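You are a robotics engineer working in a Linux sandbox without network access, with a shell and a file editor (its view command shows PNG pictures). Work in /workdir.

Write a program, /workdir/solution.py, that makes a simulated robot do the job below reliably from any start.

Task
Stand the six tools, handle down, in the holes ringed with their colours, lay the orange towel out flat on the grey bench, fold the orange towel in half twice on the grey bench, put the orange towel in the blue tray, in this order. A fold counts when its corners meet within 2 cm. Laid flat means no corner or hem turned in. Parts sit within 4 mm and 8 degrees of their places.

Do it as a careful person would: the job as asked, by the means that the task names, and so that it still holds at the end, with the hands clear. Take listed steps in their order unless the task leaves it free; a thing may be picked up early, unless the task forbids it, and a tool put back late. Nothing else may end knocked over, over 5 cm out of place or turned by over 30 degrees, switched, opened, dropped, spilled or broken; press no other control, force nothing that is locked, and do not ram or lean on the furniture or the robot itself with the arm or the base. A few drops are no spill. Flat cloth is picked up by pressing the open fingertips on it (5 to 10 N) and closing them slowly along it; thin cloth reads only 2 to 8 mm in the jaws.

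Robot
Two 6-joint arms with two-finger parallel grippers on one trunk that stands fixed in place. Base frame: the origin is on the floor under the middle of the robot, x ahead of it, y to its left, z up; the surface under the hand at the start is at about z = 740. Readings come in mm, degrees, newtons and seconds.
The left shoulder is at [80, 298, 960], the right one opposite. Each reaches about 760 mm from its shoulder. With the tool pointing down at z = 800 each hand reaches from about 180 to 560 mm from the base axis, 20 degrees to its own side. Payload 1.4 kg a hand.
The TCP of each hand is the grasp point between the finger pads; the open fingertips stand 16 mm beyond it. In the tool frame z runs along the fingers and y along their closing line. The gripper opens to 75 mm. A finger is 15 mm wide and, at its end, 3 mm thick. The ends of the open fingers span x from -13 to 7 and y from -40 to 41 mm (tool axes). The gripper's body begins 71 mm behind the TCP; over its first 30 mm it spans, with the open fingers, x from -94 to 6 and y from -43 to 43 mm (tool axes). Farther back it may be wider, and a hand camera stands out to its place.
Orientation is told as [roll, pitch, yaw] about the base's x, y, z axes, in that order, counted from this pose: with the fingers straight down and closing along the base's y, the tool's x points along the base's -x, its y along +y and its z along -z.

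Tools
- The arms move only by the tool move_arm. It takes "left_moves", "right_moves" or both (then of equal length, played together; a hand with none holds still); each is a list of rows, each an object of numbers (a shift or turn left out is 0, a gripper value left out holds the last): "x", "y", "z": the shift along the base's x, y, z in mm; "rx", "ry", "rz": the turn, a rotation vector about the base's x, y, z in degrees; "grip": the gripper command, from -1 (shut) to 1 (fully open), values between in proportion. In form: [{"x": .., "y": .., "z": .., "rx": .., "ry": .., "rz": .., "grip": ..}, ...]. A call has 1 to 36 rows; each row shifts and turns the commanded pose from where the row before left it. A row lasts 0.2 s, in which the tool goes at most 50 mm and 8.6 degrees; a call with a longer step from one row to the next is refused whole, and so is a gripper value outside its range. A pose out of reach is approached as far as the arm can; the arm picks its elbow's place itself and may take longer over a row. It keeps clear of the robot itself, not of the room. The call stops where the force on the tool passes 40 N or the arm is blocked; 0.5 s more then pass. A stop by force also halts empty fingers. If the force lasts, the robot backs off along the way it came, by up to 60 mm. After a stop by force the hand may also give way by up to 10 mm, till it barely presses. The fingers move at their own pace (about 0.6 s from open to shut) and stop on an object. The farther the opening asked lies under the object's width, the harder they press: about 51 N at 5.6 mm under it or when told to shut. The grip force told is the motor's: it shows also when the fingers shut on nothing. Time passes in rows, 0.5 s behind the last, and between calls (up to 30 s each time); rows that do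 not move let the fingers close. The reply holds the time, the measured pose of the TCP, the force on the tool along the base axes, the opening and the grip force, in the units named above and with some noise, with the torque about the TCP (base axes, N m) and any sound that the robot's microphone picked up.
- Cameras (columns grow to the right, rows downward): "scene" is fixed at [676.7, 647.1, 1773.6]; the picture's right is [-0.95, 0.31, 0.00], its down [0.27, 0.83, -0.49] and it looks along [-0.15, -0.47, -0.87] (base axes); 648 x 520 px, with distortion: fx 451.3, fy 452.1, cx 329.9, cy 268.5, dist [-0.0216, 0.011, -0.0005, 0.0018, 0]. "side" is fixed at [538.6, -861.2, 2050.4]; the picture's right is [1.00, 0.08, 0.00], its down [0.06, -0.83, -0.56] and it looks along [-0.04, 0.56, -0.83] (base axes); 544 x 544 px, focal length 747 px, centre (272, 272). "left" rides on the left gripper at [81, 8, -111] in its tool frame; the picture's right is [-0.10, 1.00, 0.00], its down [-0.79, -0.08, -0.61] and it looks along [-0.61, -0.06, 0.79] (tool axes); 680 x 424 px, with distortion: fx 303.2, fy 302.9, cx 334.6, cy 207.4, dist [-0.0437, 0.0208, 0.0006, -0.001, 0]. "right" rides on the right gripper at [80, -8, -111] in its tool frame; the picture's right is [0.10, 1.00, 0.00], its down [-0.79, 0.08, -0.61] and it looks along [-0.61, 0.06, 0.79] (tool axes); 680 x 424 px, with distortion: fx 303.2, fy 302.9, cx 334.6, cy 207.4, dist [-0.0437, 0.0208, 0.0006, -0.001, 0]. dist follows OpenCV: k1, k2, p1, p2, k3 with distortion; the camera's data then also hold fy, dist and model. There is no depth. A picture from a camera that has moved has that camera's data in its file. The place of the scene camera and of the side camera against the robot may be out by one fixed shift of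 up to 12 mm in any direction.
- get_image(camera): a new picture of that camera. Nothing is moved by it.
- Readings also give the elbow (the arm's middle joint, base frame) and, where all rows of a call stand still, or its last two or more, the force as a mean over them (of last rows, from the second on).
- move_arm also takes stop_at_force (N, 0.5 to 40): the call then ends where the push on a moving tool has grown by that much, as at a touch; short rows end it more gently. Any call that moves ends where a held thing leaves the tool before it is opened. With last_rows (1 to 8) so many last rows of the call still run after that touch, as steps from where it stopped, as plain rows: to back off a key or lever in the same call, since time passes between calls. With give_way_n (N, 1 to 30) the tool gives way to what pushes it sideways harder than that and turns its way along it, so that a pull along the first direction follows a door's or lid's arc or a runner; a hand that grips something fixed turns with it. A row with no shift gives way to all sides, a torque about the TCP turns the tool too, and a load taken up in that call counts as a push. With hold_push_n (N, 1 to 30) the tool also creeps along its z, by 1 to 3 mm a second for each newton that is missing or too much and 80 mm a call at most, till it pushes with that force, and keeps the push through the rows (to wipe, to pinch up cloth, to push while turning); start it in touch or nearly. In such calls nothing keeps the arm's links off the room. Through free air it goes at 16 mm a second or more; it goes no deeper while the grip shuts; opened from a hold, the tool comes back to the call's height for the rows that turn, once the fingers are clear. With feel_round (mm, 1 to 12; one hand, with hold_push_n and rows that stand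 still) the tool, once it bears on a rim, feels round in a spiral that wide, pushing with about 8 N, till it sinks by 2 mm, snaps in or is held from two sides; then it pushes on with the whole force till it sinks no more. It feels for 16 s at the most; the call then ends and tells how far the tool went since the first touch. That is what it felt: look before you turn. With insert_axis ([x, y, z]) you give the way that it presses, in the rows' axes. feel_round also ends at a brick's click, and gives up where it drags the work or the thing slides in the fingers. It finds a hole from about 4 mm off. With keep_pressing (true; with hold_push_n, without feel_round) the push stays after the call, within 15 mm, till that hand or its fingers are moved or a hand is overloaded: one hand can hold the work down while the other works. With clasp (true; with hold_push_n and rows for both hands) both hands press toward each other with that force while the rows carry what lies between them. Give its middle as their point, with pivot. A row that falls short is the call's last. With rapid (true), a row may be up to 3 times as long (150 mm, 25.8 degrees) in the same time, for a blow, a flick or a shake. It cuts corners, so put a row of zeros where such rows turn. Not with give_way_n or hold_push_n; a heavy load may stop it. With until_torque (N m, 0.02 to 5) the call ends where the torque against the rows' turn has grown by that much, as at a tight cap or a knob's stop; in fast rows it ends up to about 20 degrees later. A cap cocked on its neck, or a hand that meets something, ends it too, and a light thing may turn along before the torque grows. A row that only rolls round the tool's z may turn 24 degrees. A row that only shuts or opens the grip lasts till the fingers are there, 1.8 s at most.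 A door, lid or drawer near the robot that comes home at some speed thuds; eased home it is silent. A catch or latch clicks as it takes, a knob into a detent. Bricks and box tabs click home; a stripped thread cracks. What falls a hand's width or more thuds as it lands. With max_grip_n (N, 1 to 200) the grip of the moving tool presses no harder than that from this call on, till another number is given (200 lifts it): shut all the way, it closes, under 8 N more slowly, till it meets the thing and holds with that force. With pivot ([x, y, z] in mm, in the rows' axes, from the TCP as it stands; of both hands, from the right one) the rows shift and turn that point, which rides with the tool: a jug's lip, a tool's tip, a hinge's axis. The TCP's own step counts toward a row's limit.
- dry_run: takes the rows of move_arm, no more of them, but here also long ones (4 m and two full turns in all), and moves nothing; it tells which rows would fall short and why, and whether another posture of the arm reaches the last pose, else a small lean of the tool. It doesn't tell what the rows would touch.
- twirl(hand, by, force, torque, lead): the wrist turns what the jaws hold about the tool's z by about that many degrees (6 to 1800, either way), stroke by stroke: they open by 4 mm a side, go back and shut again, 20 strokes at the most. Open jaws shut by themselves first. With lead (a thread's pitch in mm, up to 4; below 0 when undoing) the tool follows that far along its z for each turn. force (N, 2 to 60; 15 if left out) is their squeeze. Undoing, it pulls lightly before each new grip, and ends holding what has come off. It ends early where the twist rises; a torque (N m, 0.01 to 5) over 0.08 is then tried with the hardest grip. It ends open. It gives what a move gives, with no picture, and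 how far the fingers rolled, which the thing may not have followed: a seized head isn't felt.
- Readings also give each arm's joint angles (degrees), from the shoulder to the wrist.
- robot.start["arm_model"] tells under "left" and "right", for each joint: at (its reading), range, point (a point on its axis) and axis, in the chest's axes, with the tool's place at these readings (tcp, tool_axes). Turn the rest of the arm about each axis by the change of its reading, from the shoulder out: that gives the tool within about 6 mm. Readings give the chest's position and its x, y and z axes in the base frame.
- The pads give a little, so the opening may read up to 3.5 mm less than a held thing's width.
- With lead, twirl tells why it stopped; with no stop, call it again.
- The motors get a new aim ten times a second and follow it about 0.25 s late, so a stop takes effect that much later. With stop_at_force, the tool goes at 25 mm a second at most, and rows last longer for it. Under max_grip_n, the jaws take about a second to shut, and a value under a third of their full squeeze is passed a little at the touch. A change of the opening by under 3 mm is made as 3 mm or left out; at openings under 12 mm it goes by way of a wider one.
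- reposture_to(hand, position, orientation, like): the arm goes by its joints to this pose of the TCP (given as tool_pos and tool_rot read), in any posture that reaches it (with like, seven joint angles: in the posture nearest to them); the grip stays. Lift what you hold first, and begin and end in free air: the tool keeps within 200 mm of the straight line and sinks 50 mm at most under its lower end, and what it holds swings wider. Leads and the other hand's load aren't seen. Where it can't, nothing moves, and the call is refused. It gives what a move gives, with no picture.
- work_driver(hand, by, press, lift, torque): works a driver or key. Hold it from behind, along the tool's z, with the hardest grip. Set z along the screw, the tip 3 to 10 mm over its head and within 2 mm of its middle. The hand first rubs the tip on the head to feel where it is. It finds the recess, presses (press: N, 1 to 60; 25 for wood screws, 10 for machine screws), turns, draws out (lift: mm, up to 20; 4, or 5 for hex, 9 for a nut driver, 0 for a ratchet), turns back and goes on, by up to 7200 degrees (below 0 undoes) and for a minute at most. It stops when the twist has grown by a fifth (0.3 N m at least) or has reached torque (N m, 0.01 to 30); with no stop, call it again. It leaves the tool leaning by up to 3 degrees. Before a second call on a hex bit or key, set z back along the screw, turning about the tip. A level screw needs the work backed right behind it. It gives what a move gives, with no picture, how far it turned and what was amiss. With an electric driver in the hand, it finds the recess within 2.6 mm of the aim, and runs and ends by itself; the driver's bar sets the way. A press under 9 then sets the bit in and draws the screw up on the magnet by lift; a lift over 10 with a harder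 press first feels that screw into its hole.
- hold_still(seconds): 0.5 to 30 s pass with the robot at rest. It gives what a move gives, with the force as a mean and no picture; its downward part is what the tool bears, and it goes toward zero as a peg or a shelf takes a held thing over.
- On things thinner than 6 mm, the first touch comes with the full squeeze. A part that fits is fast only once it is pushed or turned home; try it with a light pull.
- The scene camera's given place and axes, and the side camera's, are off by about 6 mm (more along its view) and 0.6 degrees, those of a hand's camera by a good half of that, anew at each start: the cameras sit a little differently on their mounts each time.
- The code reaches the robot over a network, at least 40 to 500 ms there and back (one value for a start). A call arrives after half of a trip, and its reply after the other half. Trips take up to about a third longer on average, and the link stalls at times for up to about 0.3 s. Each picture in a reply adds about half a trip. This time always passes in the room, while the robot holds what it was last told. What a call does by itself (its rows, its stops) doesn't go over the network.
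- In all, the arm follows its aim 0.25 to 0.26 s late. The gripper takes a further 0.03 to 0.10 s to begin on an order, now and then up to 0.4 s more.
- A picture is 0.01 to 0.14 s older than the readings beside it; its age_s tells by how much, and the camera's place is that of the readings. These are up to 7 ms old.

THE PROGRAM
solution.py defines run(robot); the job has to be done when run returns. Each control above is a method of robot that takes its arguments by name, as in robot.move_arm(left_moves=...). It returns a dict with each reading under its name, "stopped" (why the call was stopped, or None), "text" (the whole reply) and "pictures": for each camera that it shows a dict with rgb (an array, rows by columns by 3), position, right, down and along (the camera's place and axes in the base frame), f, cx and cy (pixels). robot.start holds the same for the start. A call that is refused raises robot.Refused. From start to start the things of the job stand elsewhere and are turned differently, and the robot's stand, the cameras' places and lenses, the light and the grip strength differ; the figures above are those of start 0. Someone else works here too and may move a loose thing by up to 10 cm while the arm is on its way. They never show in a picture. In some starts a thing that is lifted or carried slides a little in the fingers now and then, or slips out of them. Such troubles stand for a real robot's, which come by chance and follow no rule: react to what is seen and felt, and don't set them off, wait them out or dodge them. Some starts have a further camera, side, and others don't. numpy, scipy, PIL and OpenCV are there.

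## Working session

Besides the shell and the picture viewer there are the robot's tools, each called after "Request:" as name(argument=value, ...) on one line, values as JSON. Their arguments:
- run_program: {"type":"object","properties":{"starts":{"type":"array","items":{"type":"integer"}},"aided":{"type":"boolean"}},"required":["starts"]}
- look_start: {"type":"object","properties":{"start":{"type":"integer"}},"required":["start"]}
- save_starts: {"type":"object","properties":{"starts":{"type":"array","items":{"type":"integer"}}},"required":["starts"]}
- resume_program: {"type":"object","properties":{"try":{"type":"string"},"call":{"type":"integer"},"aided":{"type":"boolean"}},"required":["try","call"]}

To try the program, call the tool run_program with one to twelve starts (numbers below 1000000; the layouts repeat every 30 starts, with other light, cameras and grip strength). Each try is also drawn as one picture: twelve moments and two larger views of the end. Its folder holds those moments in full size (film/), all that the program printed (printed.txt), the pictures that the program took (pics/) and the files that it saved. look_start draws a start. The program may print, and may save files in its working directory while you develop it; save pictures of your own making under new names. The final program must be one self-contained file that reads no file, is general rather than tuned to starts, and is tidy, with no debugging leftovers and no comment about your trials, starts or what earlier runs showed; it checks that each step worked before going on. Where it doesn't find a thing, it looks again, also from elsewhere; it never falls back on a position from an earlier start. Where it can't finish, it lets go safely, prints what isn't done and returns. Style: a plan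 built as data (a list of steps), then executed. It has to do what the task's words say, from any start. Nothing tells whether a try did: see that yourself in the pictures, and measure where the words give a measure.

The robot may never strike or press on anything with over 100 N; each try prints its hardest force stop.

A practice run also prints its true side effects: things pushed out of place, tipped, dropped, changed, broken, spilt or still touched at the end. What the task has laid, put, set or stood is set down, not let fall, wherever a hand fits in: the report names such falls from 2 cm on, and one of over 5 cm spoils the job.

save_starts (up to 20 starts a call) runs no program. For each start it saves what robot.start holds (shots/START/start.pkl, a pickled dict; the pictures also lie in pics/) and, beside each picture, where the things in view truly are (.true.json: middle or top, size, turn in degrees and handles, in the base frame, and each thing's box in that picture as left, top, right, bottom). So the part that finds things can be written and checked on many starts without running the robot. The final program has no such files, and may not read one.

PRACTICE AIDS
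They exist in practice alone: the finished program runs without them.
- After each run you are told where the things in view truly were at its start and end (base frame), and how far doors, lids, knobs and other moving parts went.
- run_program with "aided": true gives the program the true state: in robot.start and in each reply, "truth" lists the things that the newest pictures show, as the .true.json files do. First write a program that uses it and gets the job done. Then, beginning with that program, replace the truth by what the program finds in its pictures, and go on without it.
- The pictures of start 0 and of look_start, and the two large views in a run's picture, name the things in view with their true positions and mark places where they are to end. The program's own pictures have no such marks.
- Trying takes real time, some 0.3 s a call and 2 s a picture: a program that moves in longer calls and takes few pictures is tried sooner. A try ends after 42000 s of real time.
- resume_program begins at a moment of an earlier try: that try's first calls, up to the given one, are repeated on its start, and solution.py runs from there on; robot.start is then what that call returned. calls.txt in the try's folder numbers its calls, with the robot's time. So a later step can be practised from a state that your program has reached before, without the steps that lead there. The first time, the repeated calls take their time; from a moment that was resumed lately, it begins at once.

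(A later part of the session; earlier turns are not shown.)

```bash
cd /workdir; cat dev/src/10_geometry.py dev/src/20_views.py dev/src/40_arms.py
```

```text
from collections import namedtuple
from functools import lru_cache, partial

import cv2
import numpy as np
from scipy.ndimage import gaussian_filter1d
from scipy.optimize import least_squares, linear_sum_assignment
from scipy.spatial.distance import cdist
from scipy.spatial.transform import Rotation

# Lengths are in mm and angles in degrees.

BENCH = 740.0
UP = np.array([0.0, 0.0, 1.0])


class Failure(Exception):
    """A step could not be done."""


# ---------------------------------------------------------------- geometry

def unit(v):
    v = np.asarray(v, float)
    return v / (np.linalg.norm(v, axis=-1, keepdims=True) + 1e-12)


def length(v):
    return np.linalg.norm(v, axis=-1)


def turn(vector):
    return cv2.Rodrigues(np.radians(np.asarray(vector, float)))[0]


def turn_of(R):
    return Rotation.from_matrix(R).as_rotvec(degrees=True)


def rx(a):
    return turn([a, 0, 0])


def ry(a):
    return turn([0, a, 0])


def rz(a):
    return turn([0, 0, a])


def heading(v):
    return np.degrees(np.arctan2(v[1], v[0]))


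def along(a):
    return np.array([np.cos(np.radians(a)), np.sin(np.radians(a)), 0.0])


def wrap(a, period=360.0):
    return (a + period / 2) % period - period / 2


def at_height(p, z):
    return np.array([p[0], p[1], z], float)


def hand_axes(yaw, lean=0.0, roll=0.0):
    """Tool axes with the fingers down, leaning toward the heading yaw and rolled to its left."""
    return rz(yaw) @ rx(roll) @ ry(180 - lean)


def nudged(pose, x):
    """A pose shifted by x[:3] and turned about its own origin by x[3:6]."""
    return pose[0] + x[:3], turn(x[3:6]) @ pose[1]


def chain(a, b):
    """The pose b, given in the frame a, as seen from outside that frame."""
    return a[0] + a[1] @ b[0], a[1] @ b[1]


def undo(pose):
    return -pose[1].T @ pose[0], pose[1].T


def raised(pose, height):
    return pose[0] + height * UP, pose[1]


def swing_onto(a, b):
    """The least turn that takes the direction a to b."""
    return turn(unit(np.cross(a, b)) * np.degrees(np.arctan2(length(np.cross(a, b)), np.dot(a, b))))


# ---------------------------------------------------------------- arm kinematics
# Joints, counted alike on both sides: swing, shoulder, elbow, wrist pitch, wrist yaw, wrist roll.

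SIDES = {'left': 1, 'right': -1}
UPPER_ARM, FOREARM, WRIST_LINK, SHOULDER_OUT, ELBOW_BEND = 264.0, 252.2, 74.0, 20.0, 13.76
WRIST_TO_TCP = np.array([43.97, 0.0, 166.3])


def arm_base(side):
    return np.array([60.0, 300.0 * side, 960.0])


def arm_chain(side, q):
    """Shoulder, elbow, wrist pitch joint, wrist centre, and the tool's axes."""
    pitch = q[1] + q[2] + q[3]
    a = np.radians([90, q[1], q[1] + q[2] - ELBOW_BEND, pitch])
    links = np.array([SHOULDER_OUT, UPPER_ARM, FOREARM, WRIST_LINK])
    points = arm_base(side) + np.outer(np.cumsum(links * np.sin(a)), along(q[0])) + np.outer(np.cumsum(links * np.cos(a)), UP)
    return points, rz(q[0]) @ ry(pitch) @ rx(q[4]) @ rz(q[5])


def forward(side, q):
    points, R = arm_chain(side, q)
    return points[3] + R @ WRIST_TO_TCP, R


def inverse(side, p, R):
    w = p - R @ WRIST_TO_TCP - arm_base(side)
    swing = heading(w)
    M = rz(-swing) @ R
    pitch = np.degrees(np.arctan2(M[0, 2], M[2, 2])) % 360
    yaw = np.degrees(np.arcsin(np.clip(-M[1, 2], -1, 1)))
    roll = np.degrees(np.arctan2(M[1, 0], M[1, 1]))
    out = np.hypot(w[0], w[1]) - SHOULDER_OUT - WRIST_LINK * np.sin(np.radians(pitch))
    up = w[2] - WRIST_LINK * np.cos(np.radians(pitch))
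    bend = np.arccos(np.clip((out ** 2 + up ** 2 - UPPER_ARM ** 2 - FOREARM ** 2) / (2 * UPPER_ARM * FOREARM), -1, 1))
    shoulder = np.degrees(np.arctan2(out, up) - np.arctan2(FOREARM * np.sin(bend), UPPER_ARM + FOREARM * np.cos(bend)))
    elbow = np.degrees(bend) + ELBOW_BEND
    return np.array([swing, shoulder, elbow, pitch - shoulder - elbow, yaw, roll])


def slack(q):
    """Degrees left to the nearest joint limit, or to a nearly stretched elbow."""
    return min(q[1] + 60, 112 - q[1], q[2] - 24, 170 - q[2], 88 - abs(q[3]), 88 - abs(q[4]), 118 - abs(q[5]))


def jacobian(side, q):
    """Shift (mm) and turn (degrees) of the tool for one degree at each joint."""
    points, R = arm_chain(side, q)
    tcp = points[3] + R @ WRIST_TO_TCP
    across = along(q[0] + 90)
    axes = np.array([UP, across, across, across, R @ rz(-q[5])[:, 0], R[:, 2]])
    pivots = np.array([arm_base(side), *points, points[3]])
    return np.vstack([np.radians(np.cross(axes, tcp - pivots)).T, axes.T])


# ---------------------------------------------------------------- pictures

def camera_pose(picture):
    u, _, v = np.linalg.svd(np.column_stack([picture['right'], picture['down'], picture['along']]))
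    return np.array(picture['position'], float), u @ v


def sample(image, uv):
    """Image values at pixel places; whole numbers are the pixels' corners."""
    uv = np.clip(uv, -1e4, 1e4).astype(np.float32) - 0.5
    return cv2.remap(image, uv[..., 0], uv[..., 1], cv2.INTER_LINEAR)


class View:
    """A picture, with the best known pose of its camera."""

    def __init__(self, name, picture, pose):
        self.name, self.rgb, self.pose = name, picture['rgb'], pose
        self.focal = np.array([picture['f'], picture.get('fy', picture['f'])])
        self.centre = np.array([picture['cx'], picture['cy']])
        self.dist = np.array(picture.get('dist', np.zeros(5)), float)
        self.lab = cv2.cvtColor(self.rgb.astype(np.float32) / 255, cv2.COLOR_RGB2Lab)
        self.free = np.ones(self.rgb.shape[:2], np.float32)

    def project(self, points, pose=None):
        C, R = pose or self.pose
        local = (np.asarray(points, float) - C) @ R
        depth = np.maximum(local[..., 2], 1e-3)
        x, y = local[..., 0] / depth, local[..., 1] / depth
        k1, k2, p1, p2, k3 = self.dist
        r2 = np.minimum(x * x + y * y, 4)
        s = 1 + r2 * (k1 + r2 * (k2 + r2 * k3))
        bent = np.stack([x * s + 2 * p1 * x * y + p2 * (r2 + 2 * x * x), y * s + p1 * (r2 + 2 * y * y) + 2 * p2 * x * y], -1)
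        return bent * self.focal + self.centre

    def rays(self, uv):
        uv = np.asarray(uv, float)
        xy = cv2.undistortPoints(((uv - self.centre) / self.focal).reshape(-1, 1, 2), np.eye(3), self.dist).reshape(uv.shape)
        return unit(np.concatenate([xy, np.ones_like(xy[..., :1])], -1)) @ self.pose[1].T

    def on_level(self, uv, z):
        d = self.rays(uv)
        return self.pose[0] + d * (z - self.pose[0][2]) / np.minimum(d[..., 2:], -1e-3)

    def covered_by(self, parts):
        """The pixels in which these convex parts show."""
        mask = np.zeros(self.free.shape, np.uint8)
        for part in parts:
            if ((part - self.pose[0]) @ self.pose[1][:, 2]).min() > 5:
                cv2.fillConvexPoly(mask, cv2.convexHull(np.round(np.clip(self.project(part), -4000, 4000)).astype(np.int32)), 1)
        return mask > 0

    def hide(self, parts):
        """Marks what lies behind these convex parts as not to be read."""
        self.free[self.covered_by(parts)] = 0

    def sees(self, points, pose=None):
        return sample(self.free, self.project(points, pose)[None])[0] > 0.99

    def edges(self, points, tangents, reach, pose=None, signs=None):
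        """Seeks the picture's edge across each model edge; signs give the expected Lab step along the normal."""
        uv = self.project(points, pose)
        tangent = unit(self.project(points + 0.5 * tangents, pose) - uv)
        normal = tangent[:, ::-1] * [1, -1]
        s = np.arange(-reach - 2, reach + 2.01, 0.5)
        lines = uv[:, None] + s[:, None] * normal[:, None]
        profile = sum(sample(self.lab, lines + k * tangent[:, None]) for k in (-1, 0, 1)) / 3
        slope = 2 * gaussian_filter1d(profile, 1.4, axis=1, order=1)
        strength = length(slope * [0.6, 1, 1]) if signs is None else np.einsum('nsc,nc->ns', slope, signs)
        usable = sample(self.free, lines) > 0.99
        usable[:, 3:-3] &= usable[:, :-6] & usable[:, 6:]
        peaks = (strength[:, 1:-1] >= strength[:, :-2]) & (strength[:, 1:-1] >= strength[:, 2:]) & usable[:, 1:-1]
        merit = np.where(peaks, strength[:, 1:-1] * np.exp(-0.5 * (s[1:-1] / reach) ** 2), 0)[:, 3:-3]
        i, k = np.arange(len(uv)), merit.argmax(1) + 4
        a, b, c = strength[i, k - 1], strength[i, k], strength[i, k + 1]
        shift = s[k] + 0.25 * (a - c) / np.minimum(a - 2 * b + c, -1e-6)
        found = (merit.max(1) > 0) & (b > 1.5) & usable[:, len(s) // 2]
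        return uv + shift[:, None] * normal, normal, found


class Plan:
    """A level grid of square cells on which pictures are laid out as seen from above."""

    def __init__(self, low, high, cell):
        self.low, self.cell = np.array(low[:2], float), cell
        self.shape = tuple(np.ceil((np.array(high[:2]) - self.low) / cell).astype(int) + 1)
        self.xy = self.low + cell * np.stack(np.indices(self.shape), -1)

    def lay(self, view, image, z):
        return sample(image, view.project(np.dstack([self.xy, np.full(self.shape, z)])))

    def index(self, points):
        return (np.asarray(points, float)[..., :2] - self.low) / self.cell

    def read(self, grid, points):
        ij = self.index(points)
        return sample(grid.astype(np.float32), ij[..., ::-1].reshape(-1, ij.shape[-2] if ij.ndim > 1 else 1, 2) + 0.5).reshape(ij.shape[:-1])

    def fill(self, polygon):
        grid = np.zeros(self.shape, np.uint8)
        cv2.fillPoly(grid, [np.round(self.index(polygon)[:, ::-1] * 16).astype(np.int32)], 1, shift=4)
        return grid > 0


# Hue, its tolerance, and the least saturation of each colour.
HUES = {'red': (2, 10, 0.45), 'yellow': (47, 8, 0.62), 'green': (135, 40, 0.3), 'blue': (212, 22, 0.35),
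        'purple': (275, 32, 0.28), 'orange': (20, 11, 0.5)}


def colour_mask(view, colour):
    hsv = cv2.cvtColor(cv2.GaussianBlur(view.rgb, (0, 0), 0.7).astype(np.float32) / 255, cv2.COLOR_RGB2HSV)
    if colour == 'black':
        level = np.percentile(hsv[..., 2], 70)
        return (hsv[..., 2] < 0.42 * level) * (hsv[..., 1] * hsv[..., 2] < 0.09) * view.free
    hue, tolerance, saturation = HUES[colour]
    return ((abs(wrap(hsv[..., 0] - hue)) < tolerance) & (hsv[..., 1] > saturation) & (hsv[..., 2] > 0.1)) * view.free


# ---------------------------------------------------------------- arms

FULL_OPENING = 75.0
FINGERTIPS = np.array([[5.8, -39.0, 13.5], [5.8, 39.0, 13.5]])
# How far the command must lead each joint before it moves, upward and downward in angle.
FRICTION = np.array([[0.3, 1.5, 0.85, 1.3, 1.1, 0.85], [-0.3, -1.45, -1.35, -1.3, -1.1, -0.85]])
GEAR_PLAY = np.array([0.25, 0.0, 0.0, 0.0, 0.1, 0.1])
STIFFNESS = np.array([80.0, 80.0, 80.0, 10.0, 10.0, 10.0])  # N m for one radian
WRIST_LEAD = np.array([0.0, 0.0, 0.0, 0.6, 0.6, 0.6])  # rows by which the slow wrist is led
# Spread of an arm's errors: six joint offsets, the camera's shift and turn, the wrist's sag.
ARM_ERROR_SPREAD = np.array([1.0, 1.0, 1.2, 2.0, 2.0, 2.0, 3.5, 3.5, 3.5, 0.35, 0.35, 0.35, 0.4])

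# Cuts through a finger: tool z, the x of its slanting edge, its thickness.
FINGER_CUTS = ((16, -7, 3), (-10, -29, 9), (-32, -49, 15), (-42, -65, 19), (-55, -95, 24), (-70, -97, 27))


def box_corners(low, high):
    return np.array([[x, y, z] for x in (low[0], high[0]) for y in (low[1], high[1]) for z in (low[2], high[2])], float)


def gripper_parts(opening):
    """Convex parts of the hand, each by its corners in the tool's frame."""
    parts = [box_corners((-94, -43, -101), (6, 43, -71)), box_corners((-80, -35, -200), (-8, 35, -101)), box_corners((72, -20, -134), (96, 20, -109))]
    for side in (-1, 1):
        cuts = [[(x, side * (opening / 2 + y), z) for x in (7, edge) for y in (0, thickness)] for z, edge, thickness in FINGER_CUTS]
        parts += [np.array(a + b, float) for a, b in zip(cuts, cuts[1:])]
    return parts


@lru_cache(maxsize=None)
def gripper_points(opening, count=5):
    """Points all over the hand, in the tool's frame."""
    pairs = [(a, b) for part in gripper_parts(opening) for k, a in enumerate(part) for b in part[k + 1:]]
    return np.unique(np.round([a + s * (b - a) for a, b in pairs for s in np.linspace(0, 1, count)]), axis=0)


def body_of(side, pose, opening):
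    """Centres and radii of balls that cover the hand and its arm."""
    q = inverse(side, *pose)
    (shoulder, elbow, pitch, wrist), _ = arm_chain(side, q)
    crook = elbow + rz(q[0]) @ ry(q[1] + q[2]) @ [-60, 0, 0]
    motor = wrist + rz(q[0]) @ ry(q[1:4].sum()) @ [-66, 0, 0]
    links = [(shoulder + elbow) / 2, elbow, *np.linspace(crook, pitch, 5), wrist, motor]
    hand = pose[0] + gripper_points(5 * round(opening / 5), 3) @ pose[1].T
    return np.vstack([links, hand]), np.append([35, 45, 40, 36, 36, 38, 50, 42, 46], np.zeros(len(hand)))


class Arm:
    """One arm: what it reads, what it was told, and its calibration."""

    def __init__(self, name, start):
        self.name, self.side = name, SIDES[name]
        self.errors = np.zeros(len(ARM_ERROR_SPREAD))
        self.q, self.way = None, np.zeros(6)
        self.read(start)
        self.aim = self.q.copy()
        p, R = forward(self.side, self.q)
        C, axes = camera_pose(start['pictures'][name])
        self.given_mount = R.T @ (C - p), R.T @ axes

    def read(self, reply):
        R = Rotation.from_euler('xyz', reply[self.name + '_tool_rot'], degrees=True).as_matrix() @ hand_axes(0)
        self.note(inverse(self.side, np.array(reply[self.name + '_tool_pos']), R))
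        self.width = reply[self.name + '_gripper_width']
        self.force = np.array(reply.get(self.name + '_mean force', reply[self.name + '_ft_force']))

    def read_picture(self, picture):
        C, axes = camera_pose(picture)
        R = axes @ self.given_mount[1].T
        self.note(inverse(self.side, C - R @ self.given_mount[0], R))

    def note(self, q):
        if self.q is not None:
            self.way = np.clip(self.way + (q - self.q) / np.maximum(GEAR_PLAY, 0.2), -1, 1)
        self.q = q

    def true_joints(self, q, way=0.0, errors=None):
        errors = self.errors if errors is None else errors
        reach = UPPER_ARM * np.sin(np.radians(q[1])) + FOREARM * np.sin(np.radians(q[1] + q[2] - ELBOW_BEND))
        sag = np.array([0, 0.0013 * (reach - 300), 0, (0.9 + errors[12]) * np.sin(np.radians(q[1:4].sum())), 0, 0])
        return q + errors[:6] + sag - GEAR_PLAY * way

    def joints_for(self, pose):
        q = inverse(self.side, *pose)
        return 2 * q - self.true_joints(q)

    def slack(self, pose):
        q = self.joints_for(pose)
        return slack(q) if q[2] > ELBOW_BEND + 3 else q[2] - 24 - length(forward(self.side, self.true_joints(q))[0] - pose[0]) / 3

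    @property
    def pose(self):
        return forward(self.side, self.true_joints(self.q, self.way))

    def mount(self, errors=None):
        return nudged(self.given_mount, (self.errors if errors is None else errors)[6:12])

    def camera(self, pose=None, errors=None):
        (p, R), (C, axes) = pose or self.pose, self.mount(errors)
        return p + R @ C, R @ axes

    def tool_for(self, camera):
        C, axes = self.mount()
        R = camera[1] @ axes.T
        return camera[0] - R @ C, R

    def hide_gripper(self, view):
        """Marks the fingers and the gripper's body as not to be read in this hand's picture."""
        half = self.width / 2
        parts = [[(x, y, z) for x, z in ((9, -69), (-90, -69), (9, -90)) for y in (-60, 60)]]
        for s in (-1, 1):
            parts.append([(x, s * (half + y), z) for x, z, thick in ((8, 17, 4), (-5, 17, 4), (8, -8, 7), (-22, -8, 7)) for y in (-0.5, thick)])
            parts.append([(x, s * (half + y), z) for x, z, thick in ((8, -8, 7), (-22, -8, 7), (9, -50, 19), (9, -70, 21), (-72, -70, 21))
                          for y in (-0.5, thick)])
        for part in parts:
            hull = cv2.convexHull(np.round(view.project(part, self.mount())).astype(np.int32))
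            cv2.fillConvexPoly(view.free, hull, 0)
        view.free = cv2.erode(view.free, np.ones((3, 3)))

    def lean_for(self, q, force):
        """How far the command must lie beyond the joints for the tool to push with this force."""
        return np.degrees(np.degrees(jacobian(self.side, q)[:3].T @ force / 1000) / STIFFNESS)

    def aims(self, track):
        """Commands, one for each row, that take the joints along a track in spite of their friction."""
        where, lead, out = self.q.copy(), np.clip(self.aim - self.q, FRICTION[1], FRICTION[0]), []
        for k, q in enumerate(track):
            step = q - where
            moves = abs(step) > 0.12
            lead = np.where(moves, np.where(step > 0, FRICTION[0], FRICTION[1]), lead)
            where = np.where(moves, q, where)
            out.append(where + lead + WRIST_LEAD * (track[min(k + 1, len(track) - 1)] - q))
        return out


def pose_between(a, b, share):
    return a[0] + share * (b[0] - a[0]), turn(share * turn_of(b[1] @ a[1].T)) @ a[1]


class Rig:
    """Both arms and all cameras."""

    def __init__(self, robot):
        self.robot = robot
        self.arms = {name: Arm(name, robot.start) for name in SIDES}
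        self.left, self.right = self.arms['left'], self.arms['right']
        self.fixed = {name: camera_pose(p) for name, p in robot.start['pictures'].items() if name not in SIDES}
        self.stopped = None

    def other(self, arm):
        return self.right if arm is self.left else self.left

    def look(self, name):
        picture = self.robot.get_image(camera=name)['pictures'][name]
        if name in self.fixed:
            return View(name, picture, self.fixed[name])
        arm = self.arms[name]
        arm.read_picture(picture)
        view = View(name, picture, arm.camera())
        view.joints = arm.q, arm.way
        arm.hide_gripper(view)
        return view

    def play(self, aims, grips=None, rest=0, **options):
        """Sends joint commands, a list for each arm, as rows; grips lists an opening (mm) or None for each of them."""
        grips = grips or {}
        rows = {arm: [] for arm in aims}
        last = {arm: forward(arm.side, arm.aim) for arm in aims}
        for k in range(len(next(iter(aims.values())))):
            poses = {arm: forward(arm.side, aims[arm][k]) for arm in aims}
            steps = {arm: np.append(poses[arm][0] - last[arm][0], turn_of(poses[arm][1] @ last[arm][1].T)) for arm in aims}
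            parts = 1 + int(max(max(length(s[:3]) / 49, length(s[3:]) / 8.5) for s in steps.values()) / (3 if options.get('rapid') else 1))
            for arm in aims:
                row = dict(zip(('x', 'y', 'z', 'rx', 'ry', 'rz'), (steps[arm] / parts).tolist()))
                if arm in grips and grips[arm][k] is not None:
                    row['grip'] = float(np.clip(2 * grips[arm][k] / FULL_OPENING - 1, -1, 1))
                rows[arm] += [row] * parts
            last = poses
        count = len(next(iter(rows.values()))) + rest
        for first in range(0, count, 36):
            reply = self.robot.move_arm(**{arm.name + '_moves': (rows[arm] + [{}] * rest)[first:first + 36] for arm in aims}, **options)
            self.take(reply)
            if self.stopped:
                break
        for arm in aims:
            arm.aim = arm.q.copy() if self.stopped else aims[arm][-1]
        return not self.stopped

    def take(self, reply):
        self.stopped = reply['stopped'] or next((key for key in reply if 'out of reach' in key and reply[key]), None)
        for arm in self.arms.values():
            arm.read(reply)

    def tracks(self, paths, speed, straight=True):
        """Joint tracks, row by row, through the waypoints of each arm; all arms pass their waypoints together, with no speed given one in each row."""
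        poses = {arm: [arm.pose, *path] for arm, path in paths.items()}
        joints = {arm: np.array([arm.joints_for(pose) for pose in poses[arm]]) for arm in paths}
        rows = np.max([[1 + int(max(length(b[0] - a[0]) / (0.2 * speed), length(turn_of(b[1] @ a[1].T)) / 6.5, abs(step).max() / 7)) if speed else 1
                        for a, b, step in zip(poses[arm], poses[arm][1:], np.diff(joints[arm], axis=0))] for arm in paths], axis=0)
        legs = [(k, (row + 1) / count) for k, count in enumerate(rows) for row in range(count)]
        return {arm: [arm.joints_for(pose_between(poses[arm][k], poses[arm][k + 1], s)) if straight else q[k] + s * (q[k + 1] - q[k]) for k, s in legs]
                for arm, q in joints.items()}

    def move(self, paths, speed=160.0, straight=True, openings=None, rest=1, push=None):
        """Moves the arms through their waypoints, setting the openings at the outset and pushing as told all along."""
        aims, options = {}, {} if speed else {'rapid': True}
        for arm, track in self.tracks(paths, speed, straight).items():
            track = [np.clip(q, [-170, -80, 20, -86, -86, -116], [170, 115, 172, 86, 86, 116]) for q in track]
            aims[arm] = [a + (0 if push is None else arm.lean_for(q, push)) for a, q in zip(arm.aims(track), track)]
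        grips = {arm: [opening] * len(aims[arm]) for arm, opening in (openings or {}).items()}
        return self.play(aims, grips, rest, **options)

    def grip(self, arms, openings, rest=0, **options):
        """Takes the fingers through a list of openings, one for each row, with the arms at rest."""
        return self.play({arm: [arm.aim] * len(openings) for arm in arms}, {arm: openings for arm in arms}, rest, **options)

    def settle(self, goals, tolerance=1.5, point=np.zeros(3), weights=(1, 1, 1), tries=5, swing=True):
        """Works the joints free of their friction until a point of each tool is at its goal; tells the largest miss."""
        for attempt in range(tries + 1):
            aims, worst = {}, 0.0
            for arm, goal in goals.items():
                p, R = arm.pose
                miss = np.append((goal[0] + goal[1] @ point - p - R @ point) * weights, turn_of(goal[1] @ R.T))
                worst = max(worst, length(miss[:3]))
                if length(miss[:3]) < tolerance and length(miss[3:]) < 1.5 + tolerance / 2:
                    continue
                J = jacobian(arm.side, arm.q)
                J[:3] = (J[:3] + np.radians(np.cross(J[3:].T, R @ point)).T) * np.array(weights)[:, None]
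                free, scale = np.array([swing] + [True] * 5), np.array([1, 1, 1, 0.6, 0.6, 0.6])
                for _ in range(2):
                    A = J * scale[:, None] * free
                    step = np.linalg.solve(A.T @ A + np.diag([0.6, 0.6, 0.6, 0.05, 0.05, 0.02]), A.T @ (miss * scale))
                    free = abs(step) > [0.12, 0.15, 0.15, 0.05, 0.05, 0.3]
                lead = arm.aim - arm.q
                needed = np.where(step > 0, FRICTION[0], FRICTION[1]) * 0.9
                needed = np.where(lead / needed > 0.75, lead, needed)
                aims[arm] = [arm.q + np.where(free, step + needed, 0.6 * lead)]
            if not aims or attempt == tries:
                break
            self.play(aims, rest=2)
        return worst
```

```bash
cd /workdir; cat dev/src/50_survey.py dev/src/65_reach.py
```

```text
# ---------------------------------------------------------------- what stands on the bench

PLATFORM = (0, 0, 828), (168, 435, 35)  # middle and half size of the slab that the arms stand on
TRAY_HALF, TRAY_WALL, TRAY_TOP, TRAY_FLOOR = np.array([150.0, 120.0]), 6.0, 30.0, 4.0


def box_gap(points, centre, half):
    outside = abs(points - centre) - half
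    return length(np.maximum(outside, 0)) + np.minimum(outside.max(-1), 0)


def tool_gap(points, handle):
    end, axis = handle
    s = np.clip((points - end) @ axis, 0, TOOL_LENGTH)
    return length(points - end - np.outer(s, axis)) - np.where(s > HANDLE_LENGTH + 15, HEAD_RADIUS, HANDLE_RADIUS)


def level_pose(xy, yaw):
    return at_height(xy, BENCH), rz(yaw)


class Fixture:
    """A rigid thing with a frame of its own, which pictures of its edges keep up to date."""
    middle = np.zeros(3)

    def __init__(self, pose):
        self.pose = pose

    @property
    def yaw(self):
        return heading(self.pose[1][:, 0])

    def to_base(self, points):
        return self.pose[0] + np.asarray(points, float) @ self.pose[1].T

    def to_local(self, points):
        return (np.asarray(points, float) - self.pose[0]) @ self.pose[1]

    def placed(self, pose):
        return chain(self.pose, pose)

    def anchor(self, view, guesses=()):
        """The thing's frame as the view shows it, or None; it is sought where it was and at the guessed frames."""
        trials = [(self.pose, 3.0, 0.5, (6, 4, 3, 2)), (self.pose, 4.0, 0.5, (16, 10, 6, 4, 3, 2))]
        trials += [(guess, 12.0, 1.5, (12, 8, 5, 3, 2)) for guess in guesses]
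        best = (None, None, 0, 0.0)
        for frame, shift, twist, reaches in trials:
            fit = fit_camera(view, chain(undo(frame), view.pose), np.repeat([shift, twist], 3), self.edges, reaches)
            best = max(best, fit, key=lambda f: f[2])
            if best[3] > 0.85:
                break
        pose, _, agree, share = best
        frame = chain(view.pose, undo(pose)) if agree >= 22 and share > 0.5 else None
        LOG('   anchor', type(self).__name__, view.name, agree, share, frame and frame[0] + frame[1] @ self.middle - self.to_base(self.middle))
        if frame and agree >= 50:
            R = rz(heading(frame[1][:, 0]))
            self.pose = frame[0] + (frame[1] - R) @ self.middle, R
        return frame


class Board(Fixture):
    """The board: which tool belongs in which notch, and where the tools lie that do not stand yet."""

    def __init__(self, pose, notches):
        super().__init__(pose)
        self.notches = notches
        self.lying = {colour: self.in_notch(colour) for colour in COLOURS}

    def in_notch(self, colour):
        return np.array([NOTCH_X[self.notches[colour]], HANDLE_END_Y, NOTCH_Z]), np.array([0.0, -1.0, 0.0])

    def edges(self, eye):
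        return board_edges(eye, self.lying)

    def gap(self, points, but=None):
        points = self.to_local(points)
        return np.min([box_gap(points, (0, 0, 0), (*BOARD_HALF, BOARD_TOP))] + [box_gap(points, (-40, y, 0), (130, 4, RAIL_TOP)) for y in RAIL_Y]
                      + [tool_gap(points, handle) for colour, handle in self.lying.items() if colour != but], axis=0)


class Stand(Fixture):
    """The stand, in the frame that the board has while the stand is at its place on it."""
    middle = np.array([STAND_X, 0.0, STAND_TOP])

    def __init__(self, pose, rings):
        super().__init__(pose)
        self.rings, self.filled = rings, set()

    def hole(self, colour):
        return hole_place(self.rings[colour])

    def in_hole(self, colour):
        return self.hole(colour) - HOLE_DEPTH * UP, UP

    def edges(self, eye):
        return stand_edges(eye, self.rings)

    def gap(self, points):
        points = self.to_local(points)
        return np.min([box_gap(points, (STAND_X, 0, 0), (*STAND_HALF, STAND_TOP))] + [tool_gap(points, self.in_hole(c)) for c in self.filled], axis=0)


class Tray(Fixture):
    """The tray, in a frame on the bench under its middle, x along its length."""

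    @property
    def corners(self):
        return rectangle(self.pose[0], self.yaw, TRAY_HALF)

    def gap(self, points):
        points = self.to_local(points)
        wall = abs(box_gap(points[:, :2], 0, TRAY_HALF - TRAY_WALL / 2)) - TRAY_WALL / 2
        return np.maximum(wall, points[:, 2] - TRAY_TOP)


class Scene:
    """The robot and all that is known about the bench."""

    def __init__(self, robot):
        self.rig = Rig(robot)
        self.board = self.stand = self.tray = None
        self.workplace = np.array([260.0, 0.0])  # the middle of the flat towel's near hem
        self.tray_moved = np.zeros(3)  # the shift and turn that the robot has given the tray
        self.towel = None  # its corners, while it lies flat or folded
        self.holds = {}  # for each hand with cloth, its axes while the cloth runs from it along the base's x

    def gap(self, points, but=None):
        """How far each point is from the rigid things on the bench."""
        return np.min([self.board.gap(points, but)] + [thing.gap(points) for thing in (self.stand, self.tray) if thing and thing is not but], axis=0)

    def clearance(self, points, but=None):
        """The least distance of these points from the bench and the rigid things on it."""
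        return min(points[:, 2].min() - BENCH, self.gap(points, but).min())

    def room(self, arm, pose, opening, other=None, but=None):
        """The least distance of an arm from the things, the robot and the other arm; the fingertips may touch the bench."""
        centres, radii = body_of(arm.side, pose, opening)
        gaps = np.minimum(self.gap(centres, but), box_gap(centres, *PLATFORM))
        behind_tips = (centres - pose[0]) @ pose[1][:, 2] < -20
        room = min((gaps - radii).min(), centres[behind_tips, 2].min() - BENCH)
        if other is not None:
            others, sizes = body_of(-arm.side, other, 45)
            room = min(room, (cdist(centres, others) - radii[:, None] - sizes).min() - 6)
        return room


# ---------------------------------------------------------------- finding the board and calibrating on it

def viewing_pose(arm, target, distance, yaw, roll=0.0):
    """A hand pose that shows the target in the free upper half of the picture, as nearly from above as the arm allows."""
    for lean in range(0, 70, 4):
        R = hand_axes(yaw, lean, roll)
        pose = target - distance * R @ unit([-0.43, 0, 0.9]) - R @ arm.mount()[0], R
        if arm.slack(pose) > 6 and pose[0][0] > 200 and pose[0][2] > BENCH + 120:
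            return pose
    return None


def sight_board(view, board, stand):
    """The camera's pose against the untouched board from this picture alone, with its information matrix, or None."""
    marks = {c: np.array([end + s * axis for s in np.linspace(8, HANDLE_LENGTH - 8, 8)] + [stand.hole(c) + 10 * along(a) for a in range(0, 360, 60)])
             for c, (end, axis) in board.lying.items() if c != 'black'}
    pose = align_colours(view, chain(undo(board.pose), view.pose), marks)
    for spread, reaches in (((10.0, 1.5), (8, 5, 3) if view.name in SIDES else (4, 3)), ((30.0, 4.0), (3, 2))):
        pose, information, agree, share = fit_camera(view, pose, np.repeat(spread, 3), lambda eye: np.hstack([board.edges(eye), stand.edges(eye)]), reaches)
    LOG('  sight', view.name, agree, share)
    return (pose, information) if agree > 70 and share > 0.7 else None


def calibrate(rig, place, sightings, fingertips):
    """Fits the board's place, the arms' errors and the fixed cameras to all sightings of the board at once."""
    names = list(rig.arms) + list(rig.fixed)
    spreads = [ARM_ERROR_SPREAD if name in rig.arms else np.repeat([6.0, 0.5], 3) for name in names]
    cuts = np.cumsum([3] + [len(s) for s in spreads])[:-1]
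    floor = np.diag(np.repeat([0.7, 0.15], 3) ** 2)
    weights = [np.linalg.cholesky(np.linalg.inv(3 * np.linalg.inv(information) + floor)).T for _, _, information in sightings]

    def misfit(x):
        place, *errors = np.split(x, cuts)
        errors, trial = dict(zip(names, errors)), undo(level_pose(place, place[2]))
        out = [x[3:] / np.concatenate(spreads)]
        for (view, seen, _), weight in zip(sightings, weights):
            e = errors[view.name]
            if view.name in rig.arms:
                arm = rig.arms[view.name]
                pose = chain(trial, arm.camera(forward(arm.side, arm.true_joints(*view.joints, e)), e))
            else:
                pose = chain(trial, nudged(view.pose, e))
            out.append(weight @ np.append(pose[0] - seen[0], turn_of(pose[1] @ seen[1].T)))
        for view, tips in fingertips:
            out.append((view.project(FINGERTIPS, rig.arms[view.name].mount(errors[view.name])) - tips).ravel() / 0.8)
        return np.concatenate(out)

    solved = least_squares(misfit, np.append(place, np.zeros(sum(map(len, spreads)))), loss='soft_l1', f_scale=2.0, max_nfev=25)
    misses = length(solved.fun[len(solved.x) - 3:][:6 * len(sightings)].reshape(-1, 6))
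    if misses.max() > 8 and len(sightings) > 6:
        return calibrate(rig, place, [s for s, miss in zip(sightings, misses) if miss < misses.max()], fingertips)
    place, *errors = np.split(solved.x, cuts)
    return level_pose(place, place[2]), dict(zip(names, errors)), solved.fun


def rest_pose(arm):
    """Raised at its own side, out of the cameras' and the other arm's way."""
    return np.array([260.0, 400.0 * arm.side, 1020.0]), hand_axes(25 * arm.side, 20)


def look_at(rig, arm, target, distance, swerve=0.0):
    """A picture of the target from above by this hand, or None if it is out of the arm's range."""
    pose = viewing_pose(arm, target, distance, heading(target - arm_base(arm.side)) + swerve)
    if pose is None:
        return None
    rig.move({arm: [raised(arm.pose, max(pose[0][2] - arm.pose[0][2], 0)), (at_height(pose[0], max(pose[0][2], BENCH + 215)), pose[1])]}, straight=False, rest=4)
    return rig.look(arm.name)


def withdraw(rig):
    """Raises both hands and takes them to their rest."""
    rig.move({arm: [raised(arm.pose, max(BENCH + 215 - arm.pose[0][2], 0))] for arm in rig.arms.values()}, rest=0)
    rig.move({arm: [rest_pose(arm)] for arm in rig.arms.values()}, straight=False, rest=3)


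# Looks at the board by each hand: the place along it, the distance, the hand's heading and its roll.
SURVEY_SHOTS = {'left': ((-20, 330, 0, 0), (20, 260, -45, 10), (60, 250, 30, -12), (-60, 260, 85, 0), (10, 250, 70, -25), (0, 280, 110, 15)),
                'right': ((-20, 430, 55, 0), (30, 380, 25, 20), (0, 380, 95, -10), (-30, 420, 75, 15), (0, 400, 45, -15), (20, 330, 65, 5))}


def locate_board(rig):
    """The rough frame of the board, from the fixed cameras and, if need be, from several places of the left hand."""
    views = [rig.look(name) for name in list(rig.fixed) + ['left']]
    for xy in ((430, 280), (430, 80), (560, 400), None):
        place, yaw, score = max((search_board(view) for view in views), key=lambda found: found[2])
        if score > 0.45 or xy is None and score > 0.3:
            return level_pose(place, yaw), views
        views += [view for view in [xy and look_at(rig, rig.left, at_height(xy, BENCH), 400)] if view]
    raise Failure('the tool board is not in view')


def survey(scene):
    """Finds the board, reads its colours, looks at it from several sides with each hand, and calibrates."""
    rig = scene.rig
    rig.move({arm: [rest_pose(arm)] for arm in rig.arms.values()}, straight=False, openings=dict.fromkeys(rig.arms.values(), FULL_OPENING), rest=3)
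    for attempt in range(3):
        frame, views = locate_board(rig)
        for arm in (rig.right, rig.left):
            for x, distance, yaw, roll in SURVEY_SHOTS[arm.name]:
                pose = viewing_pose(arm, frame[0] + frame[1] @ [x, 0, NOTCH_Z], distance - 25 * attempt, yaw + 7 * attempt, roll)
                if pose is not None:
                    rig.move({arm: [pose]}, straight=False, rest=4)
                    views.append(rig.look(arm.name))
            if arm is rig.right:
                rig.move({arm: [rest_pose(arm)]}, straight=False)
        if learn_from(scene, views) or attempt == 2 and scene.board:
            return
        withdraw(rig)
    raise Failure('the tool board cannot be made out')


def learn_from(scene, views):
    """Reads the colours' order and calibrates; tells whether each hand saw the board often enough."""
    rig = scene.rig
    found = [(view, *search_board(view)) for view in views if view.name == 'left']
    place = np.median([(*xy, yaw) for _, xy, yaw, _ in found], axis=0)
    amounts = sum(score * (length(xy - place[:2]) < 25) * read_colours(view, xy, yaw) for view, xy, yaw, score in found)
    board, stand = Board(level_pose(place, place[2]), assign_colours(amounts[:, :6])), Stand(None, assign_colours(amounts[:, 6:]))
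    sightings = [(view, *seen) for view in views for seen in [sight_board(view, board, stand)] if seen]
    counts = [sum(view.name == name for view, _, _ in sightings) for name in SIDES]
    if counts[0] < 2:
        return False
    fingertips = []
    for arm in rig.arms.values():
        own = [view for view in views if view.name == arm.name]
        tips = find_fingertips(own) if len(own) > 3 else None
        if tips is not None and length(tips - own[0].project(FINGERTIPS, arm.given_mount)).max() < 30:
            fingertips.append((own[0], tips))
    board.pose, errors, fun = calibrate(rig, place, sightings, fingertips)
    stand.pose, scene.board, scene.stand = board.pose, board, stand
    for name, error in errors.items():
        if name in rig.arms:
            rig.arms[name].errors = error
        else:
            rig.fixed[name] = nudged(rig.fixed[name], error)
    LOG('survey', len(views), ''.join(v.name[0] for v, _, _ in sightings), len(fingertips), board.pose[0], board.yaw, 'cost', (fun ** 2).sum(), len(fun), errors)
    return min(counts) >= 3


# ---------------------------------------------------------------- choosing poses and ways that are clear

ROOM_WANTED, SLACK_WANTED = 9.0, 7.0


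def tips_at(point, R):
    """The pose in which the ends of the fingers are at this point, with their lowest corner at its height."""
    return point - 16 * R[:, 2] + 7 * abs(R[2, 0]) * UP, R


def tips_of(pose):
    return pose[0] - tips_at(np.zeros(3), pose[1])[0]


def yaw_of(R):
    """The heading that the hand has once it is set upright."""
    return wrap(heading((swing_onto(R[:, 2], -UP) @ R)[:, 1]) - 90)


def cheapest(scene, arm, options, opening, other, lifts=(0,), but=None):
    """The cost and pose of the best of the options (cost, pose); want of reach or room, at each of the lifts, adds to the cost."""
    best = (np.inf, None)
    for cost, pose in sorted(options, key=lambda option: option[0]):
        if cost >= best[0]:
            break
        cost += 10 * max(SLACK_WANTED - min(arm.slack(raised(pose, lift)) for lift in lifts), 0) ** 1.5 + 6 * max(abs(arm.joints_for(pose)[4]) - 55, 0)
        if cost < best[0]:
            cost += 6 * max(ROOM_WANTED - min(scene.room(arm, raised(pose, lift), opening, other, but) for lift in lifts), 0) ** 1.5
            best = min(best, (cost, pose), key=lambda b: b[0])
    return best


def free_pose(scene, arm, point, R, opening, other=None, last=None):
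    """The pose with the fingertips at the point that is turned least from R, and from the last one, yet in reach and clear."""
    out, options = heading(point - arm_base(arm.side)), []
    for lean in range(-16, 90, 8):
        for roll in (0, -15, 15, -30, 30):
            tilt = turn(roll * along(out)) @ turn(-lean * along(out + 90))
            for swerve in range(-90, 91, 15):
                axes = tilt @ rz(swerve) @ R
                change = 0 if last is None else np.degrees(np.arccos(np.clip((np.trace(axes @ last.T) - 1) / 2, -1, 1)))
                options.append((abs(swerve) + 0.5 * abs(lean) + 0.8 * abs(roll) + 0.3 * change, tips_at(point, axes)))
    cost, pose = cheapest(scene, arm, options, opening, other)
    if cost > 400:
        raise Failure('the %s hand has no room or reach there' % arm.name)
    return pose


def travel(scene, goals, openings=None, rest=3):
    """Takes hands to their goals by a way that is high and wide enough to be clear."""
    rig = scene.rig
    widths = {arm: max(arm.width, (openings or {}).get(arm, 0)) for arm in goals}
    best = (-np.inf, None)
    for height, apart in ((70, 0), (70, 50), (130, 0), (130, 60), (200, 0), (200, 100), (270, 0), (270, 140)):
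        paths = {}
        for arm, goal in goals.items():
            other = rig.other(arm)
            paths[arm] = []
            for pose, beside in ((arm.pose, other.pose), (goal, goals.get(other, other.pose))):
                tips = tips_of(pose)
                away = apart * along(heading(tips - tips_of(beside))) * (length(tips - tips_of(beside)) < 350)
                paths[arm].append(free_pose(scene, arm, at_height(tips + away, max(tips[2], BENCH + height)), pose[1], widths[arm]))
            paths[arm].append(goal)
        poses = {arm: [forward(arm.side, arm.true_joints(q)) for q in track] for arm, track in rig.tracks(paths, 160, straight=False).items()}
        rooms = [min(scene.room(arm, poses[arm][k], widths[arm], poses[rig.other(arm)][k] if len(goals) > 1 else rig.other(arm).pose) for arm in goals)
                 for k in range(len(next(iter(poses.values()))))]
        spare = min(rooms) - min(rooms[0], rooms[-1], 2 * ROOM_WANTED)
        best = max(best, (spare, paths), key=lambda b: b[0])
        if spare > -3:
            break
    LOG('   travel', height, apart, best[0], min(rooms))
    rig.move(best[1], straight=False, openings=openings, rest=rest)


def carry(scene, ways, speed=130.0, rest=1):
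    """Takes the fingertips straight through points, each with the axes that the hand should have there."""
    rig = scene.rig
    last = {arm: arm.pose for arm in rig.arms.values()}
    ways = {arm: [(tips_of(arm.pose), arm.pose[1])] + way for arm, way in ways.items()}
    paths = {arm: [] for arm in ways}
    for k in range(1, len(next(iter(ways.values())))):
        steps = 1 + bool(speed) * int(max(max(length(way[k][0] - way[k - 1][0]) / 110, length(turn_of(way[k][1] @ way[k - 1][1].T)) / 40) for way in ways.values()))
        for share in np.arange(1, steps + 1) / steps:
            before = dict(last)
            for checked in (False, True) if len(ways) > 1 else (True,):
                for arm, way in ways.items():
                    other = last[rig.other(arm)] if checked else None
                    last[arm] = free_pose(scene, arm, *pose_between(way[k - 1], way[k], share), arm.width, other, before[arm][1])
            for arm in ways:
                paths[arm].append(last[arm])
    LOG('   carry', {arm.name[0]: ' '.join('%d/%d/%d/%d' % (yaw_of(p[1]), np.degrees(np.arccos(np.clip(-p[1][2, 2], -1, 1))), arm.slack(p), scene.room(arm, p, arm.width, paths[rig.other(arm)][k] if len(paths) > 1 else None)) for k, p in enumerate(path)) for arm, path in paths.items()})
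    return rig.move(paths, speed, rest=rest)
```

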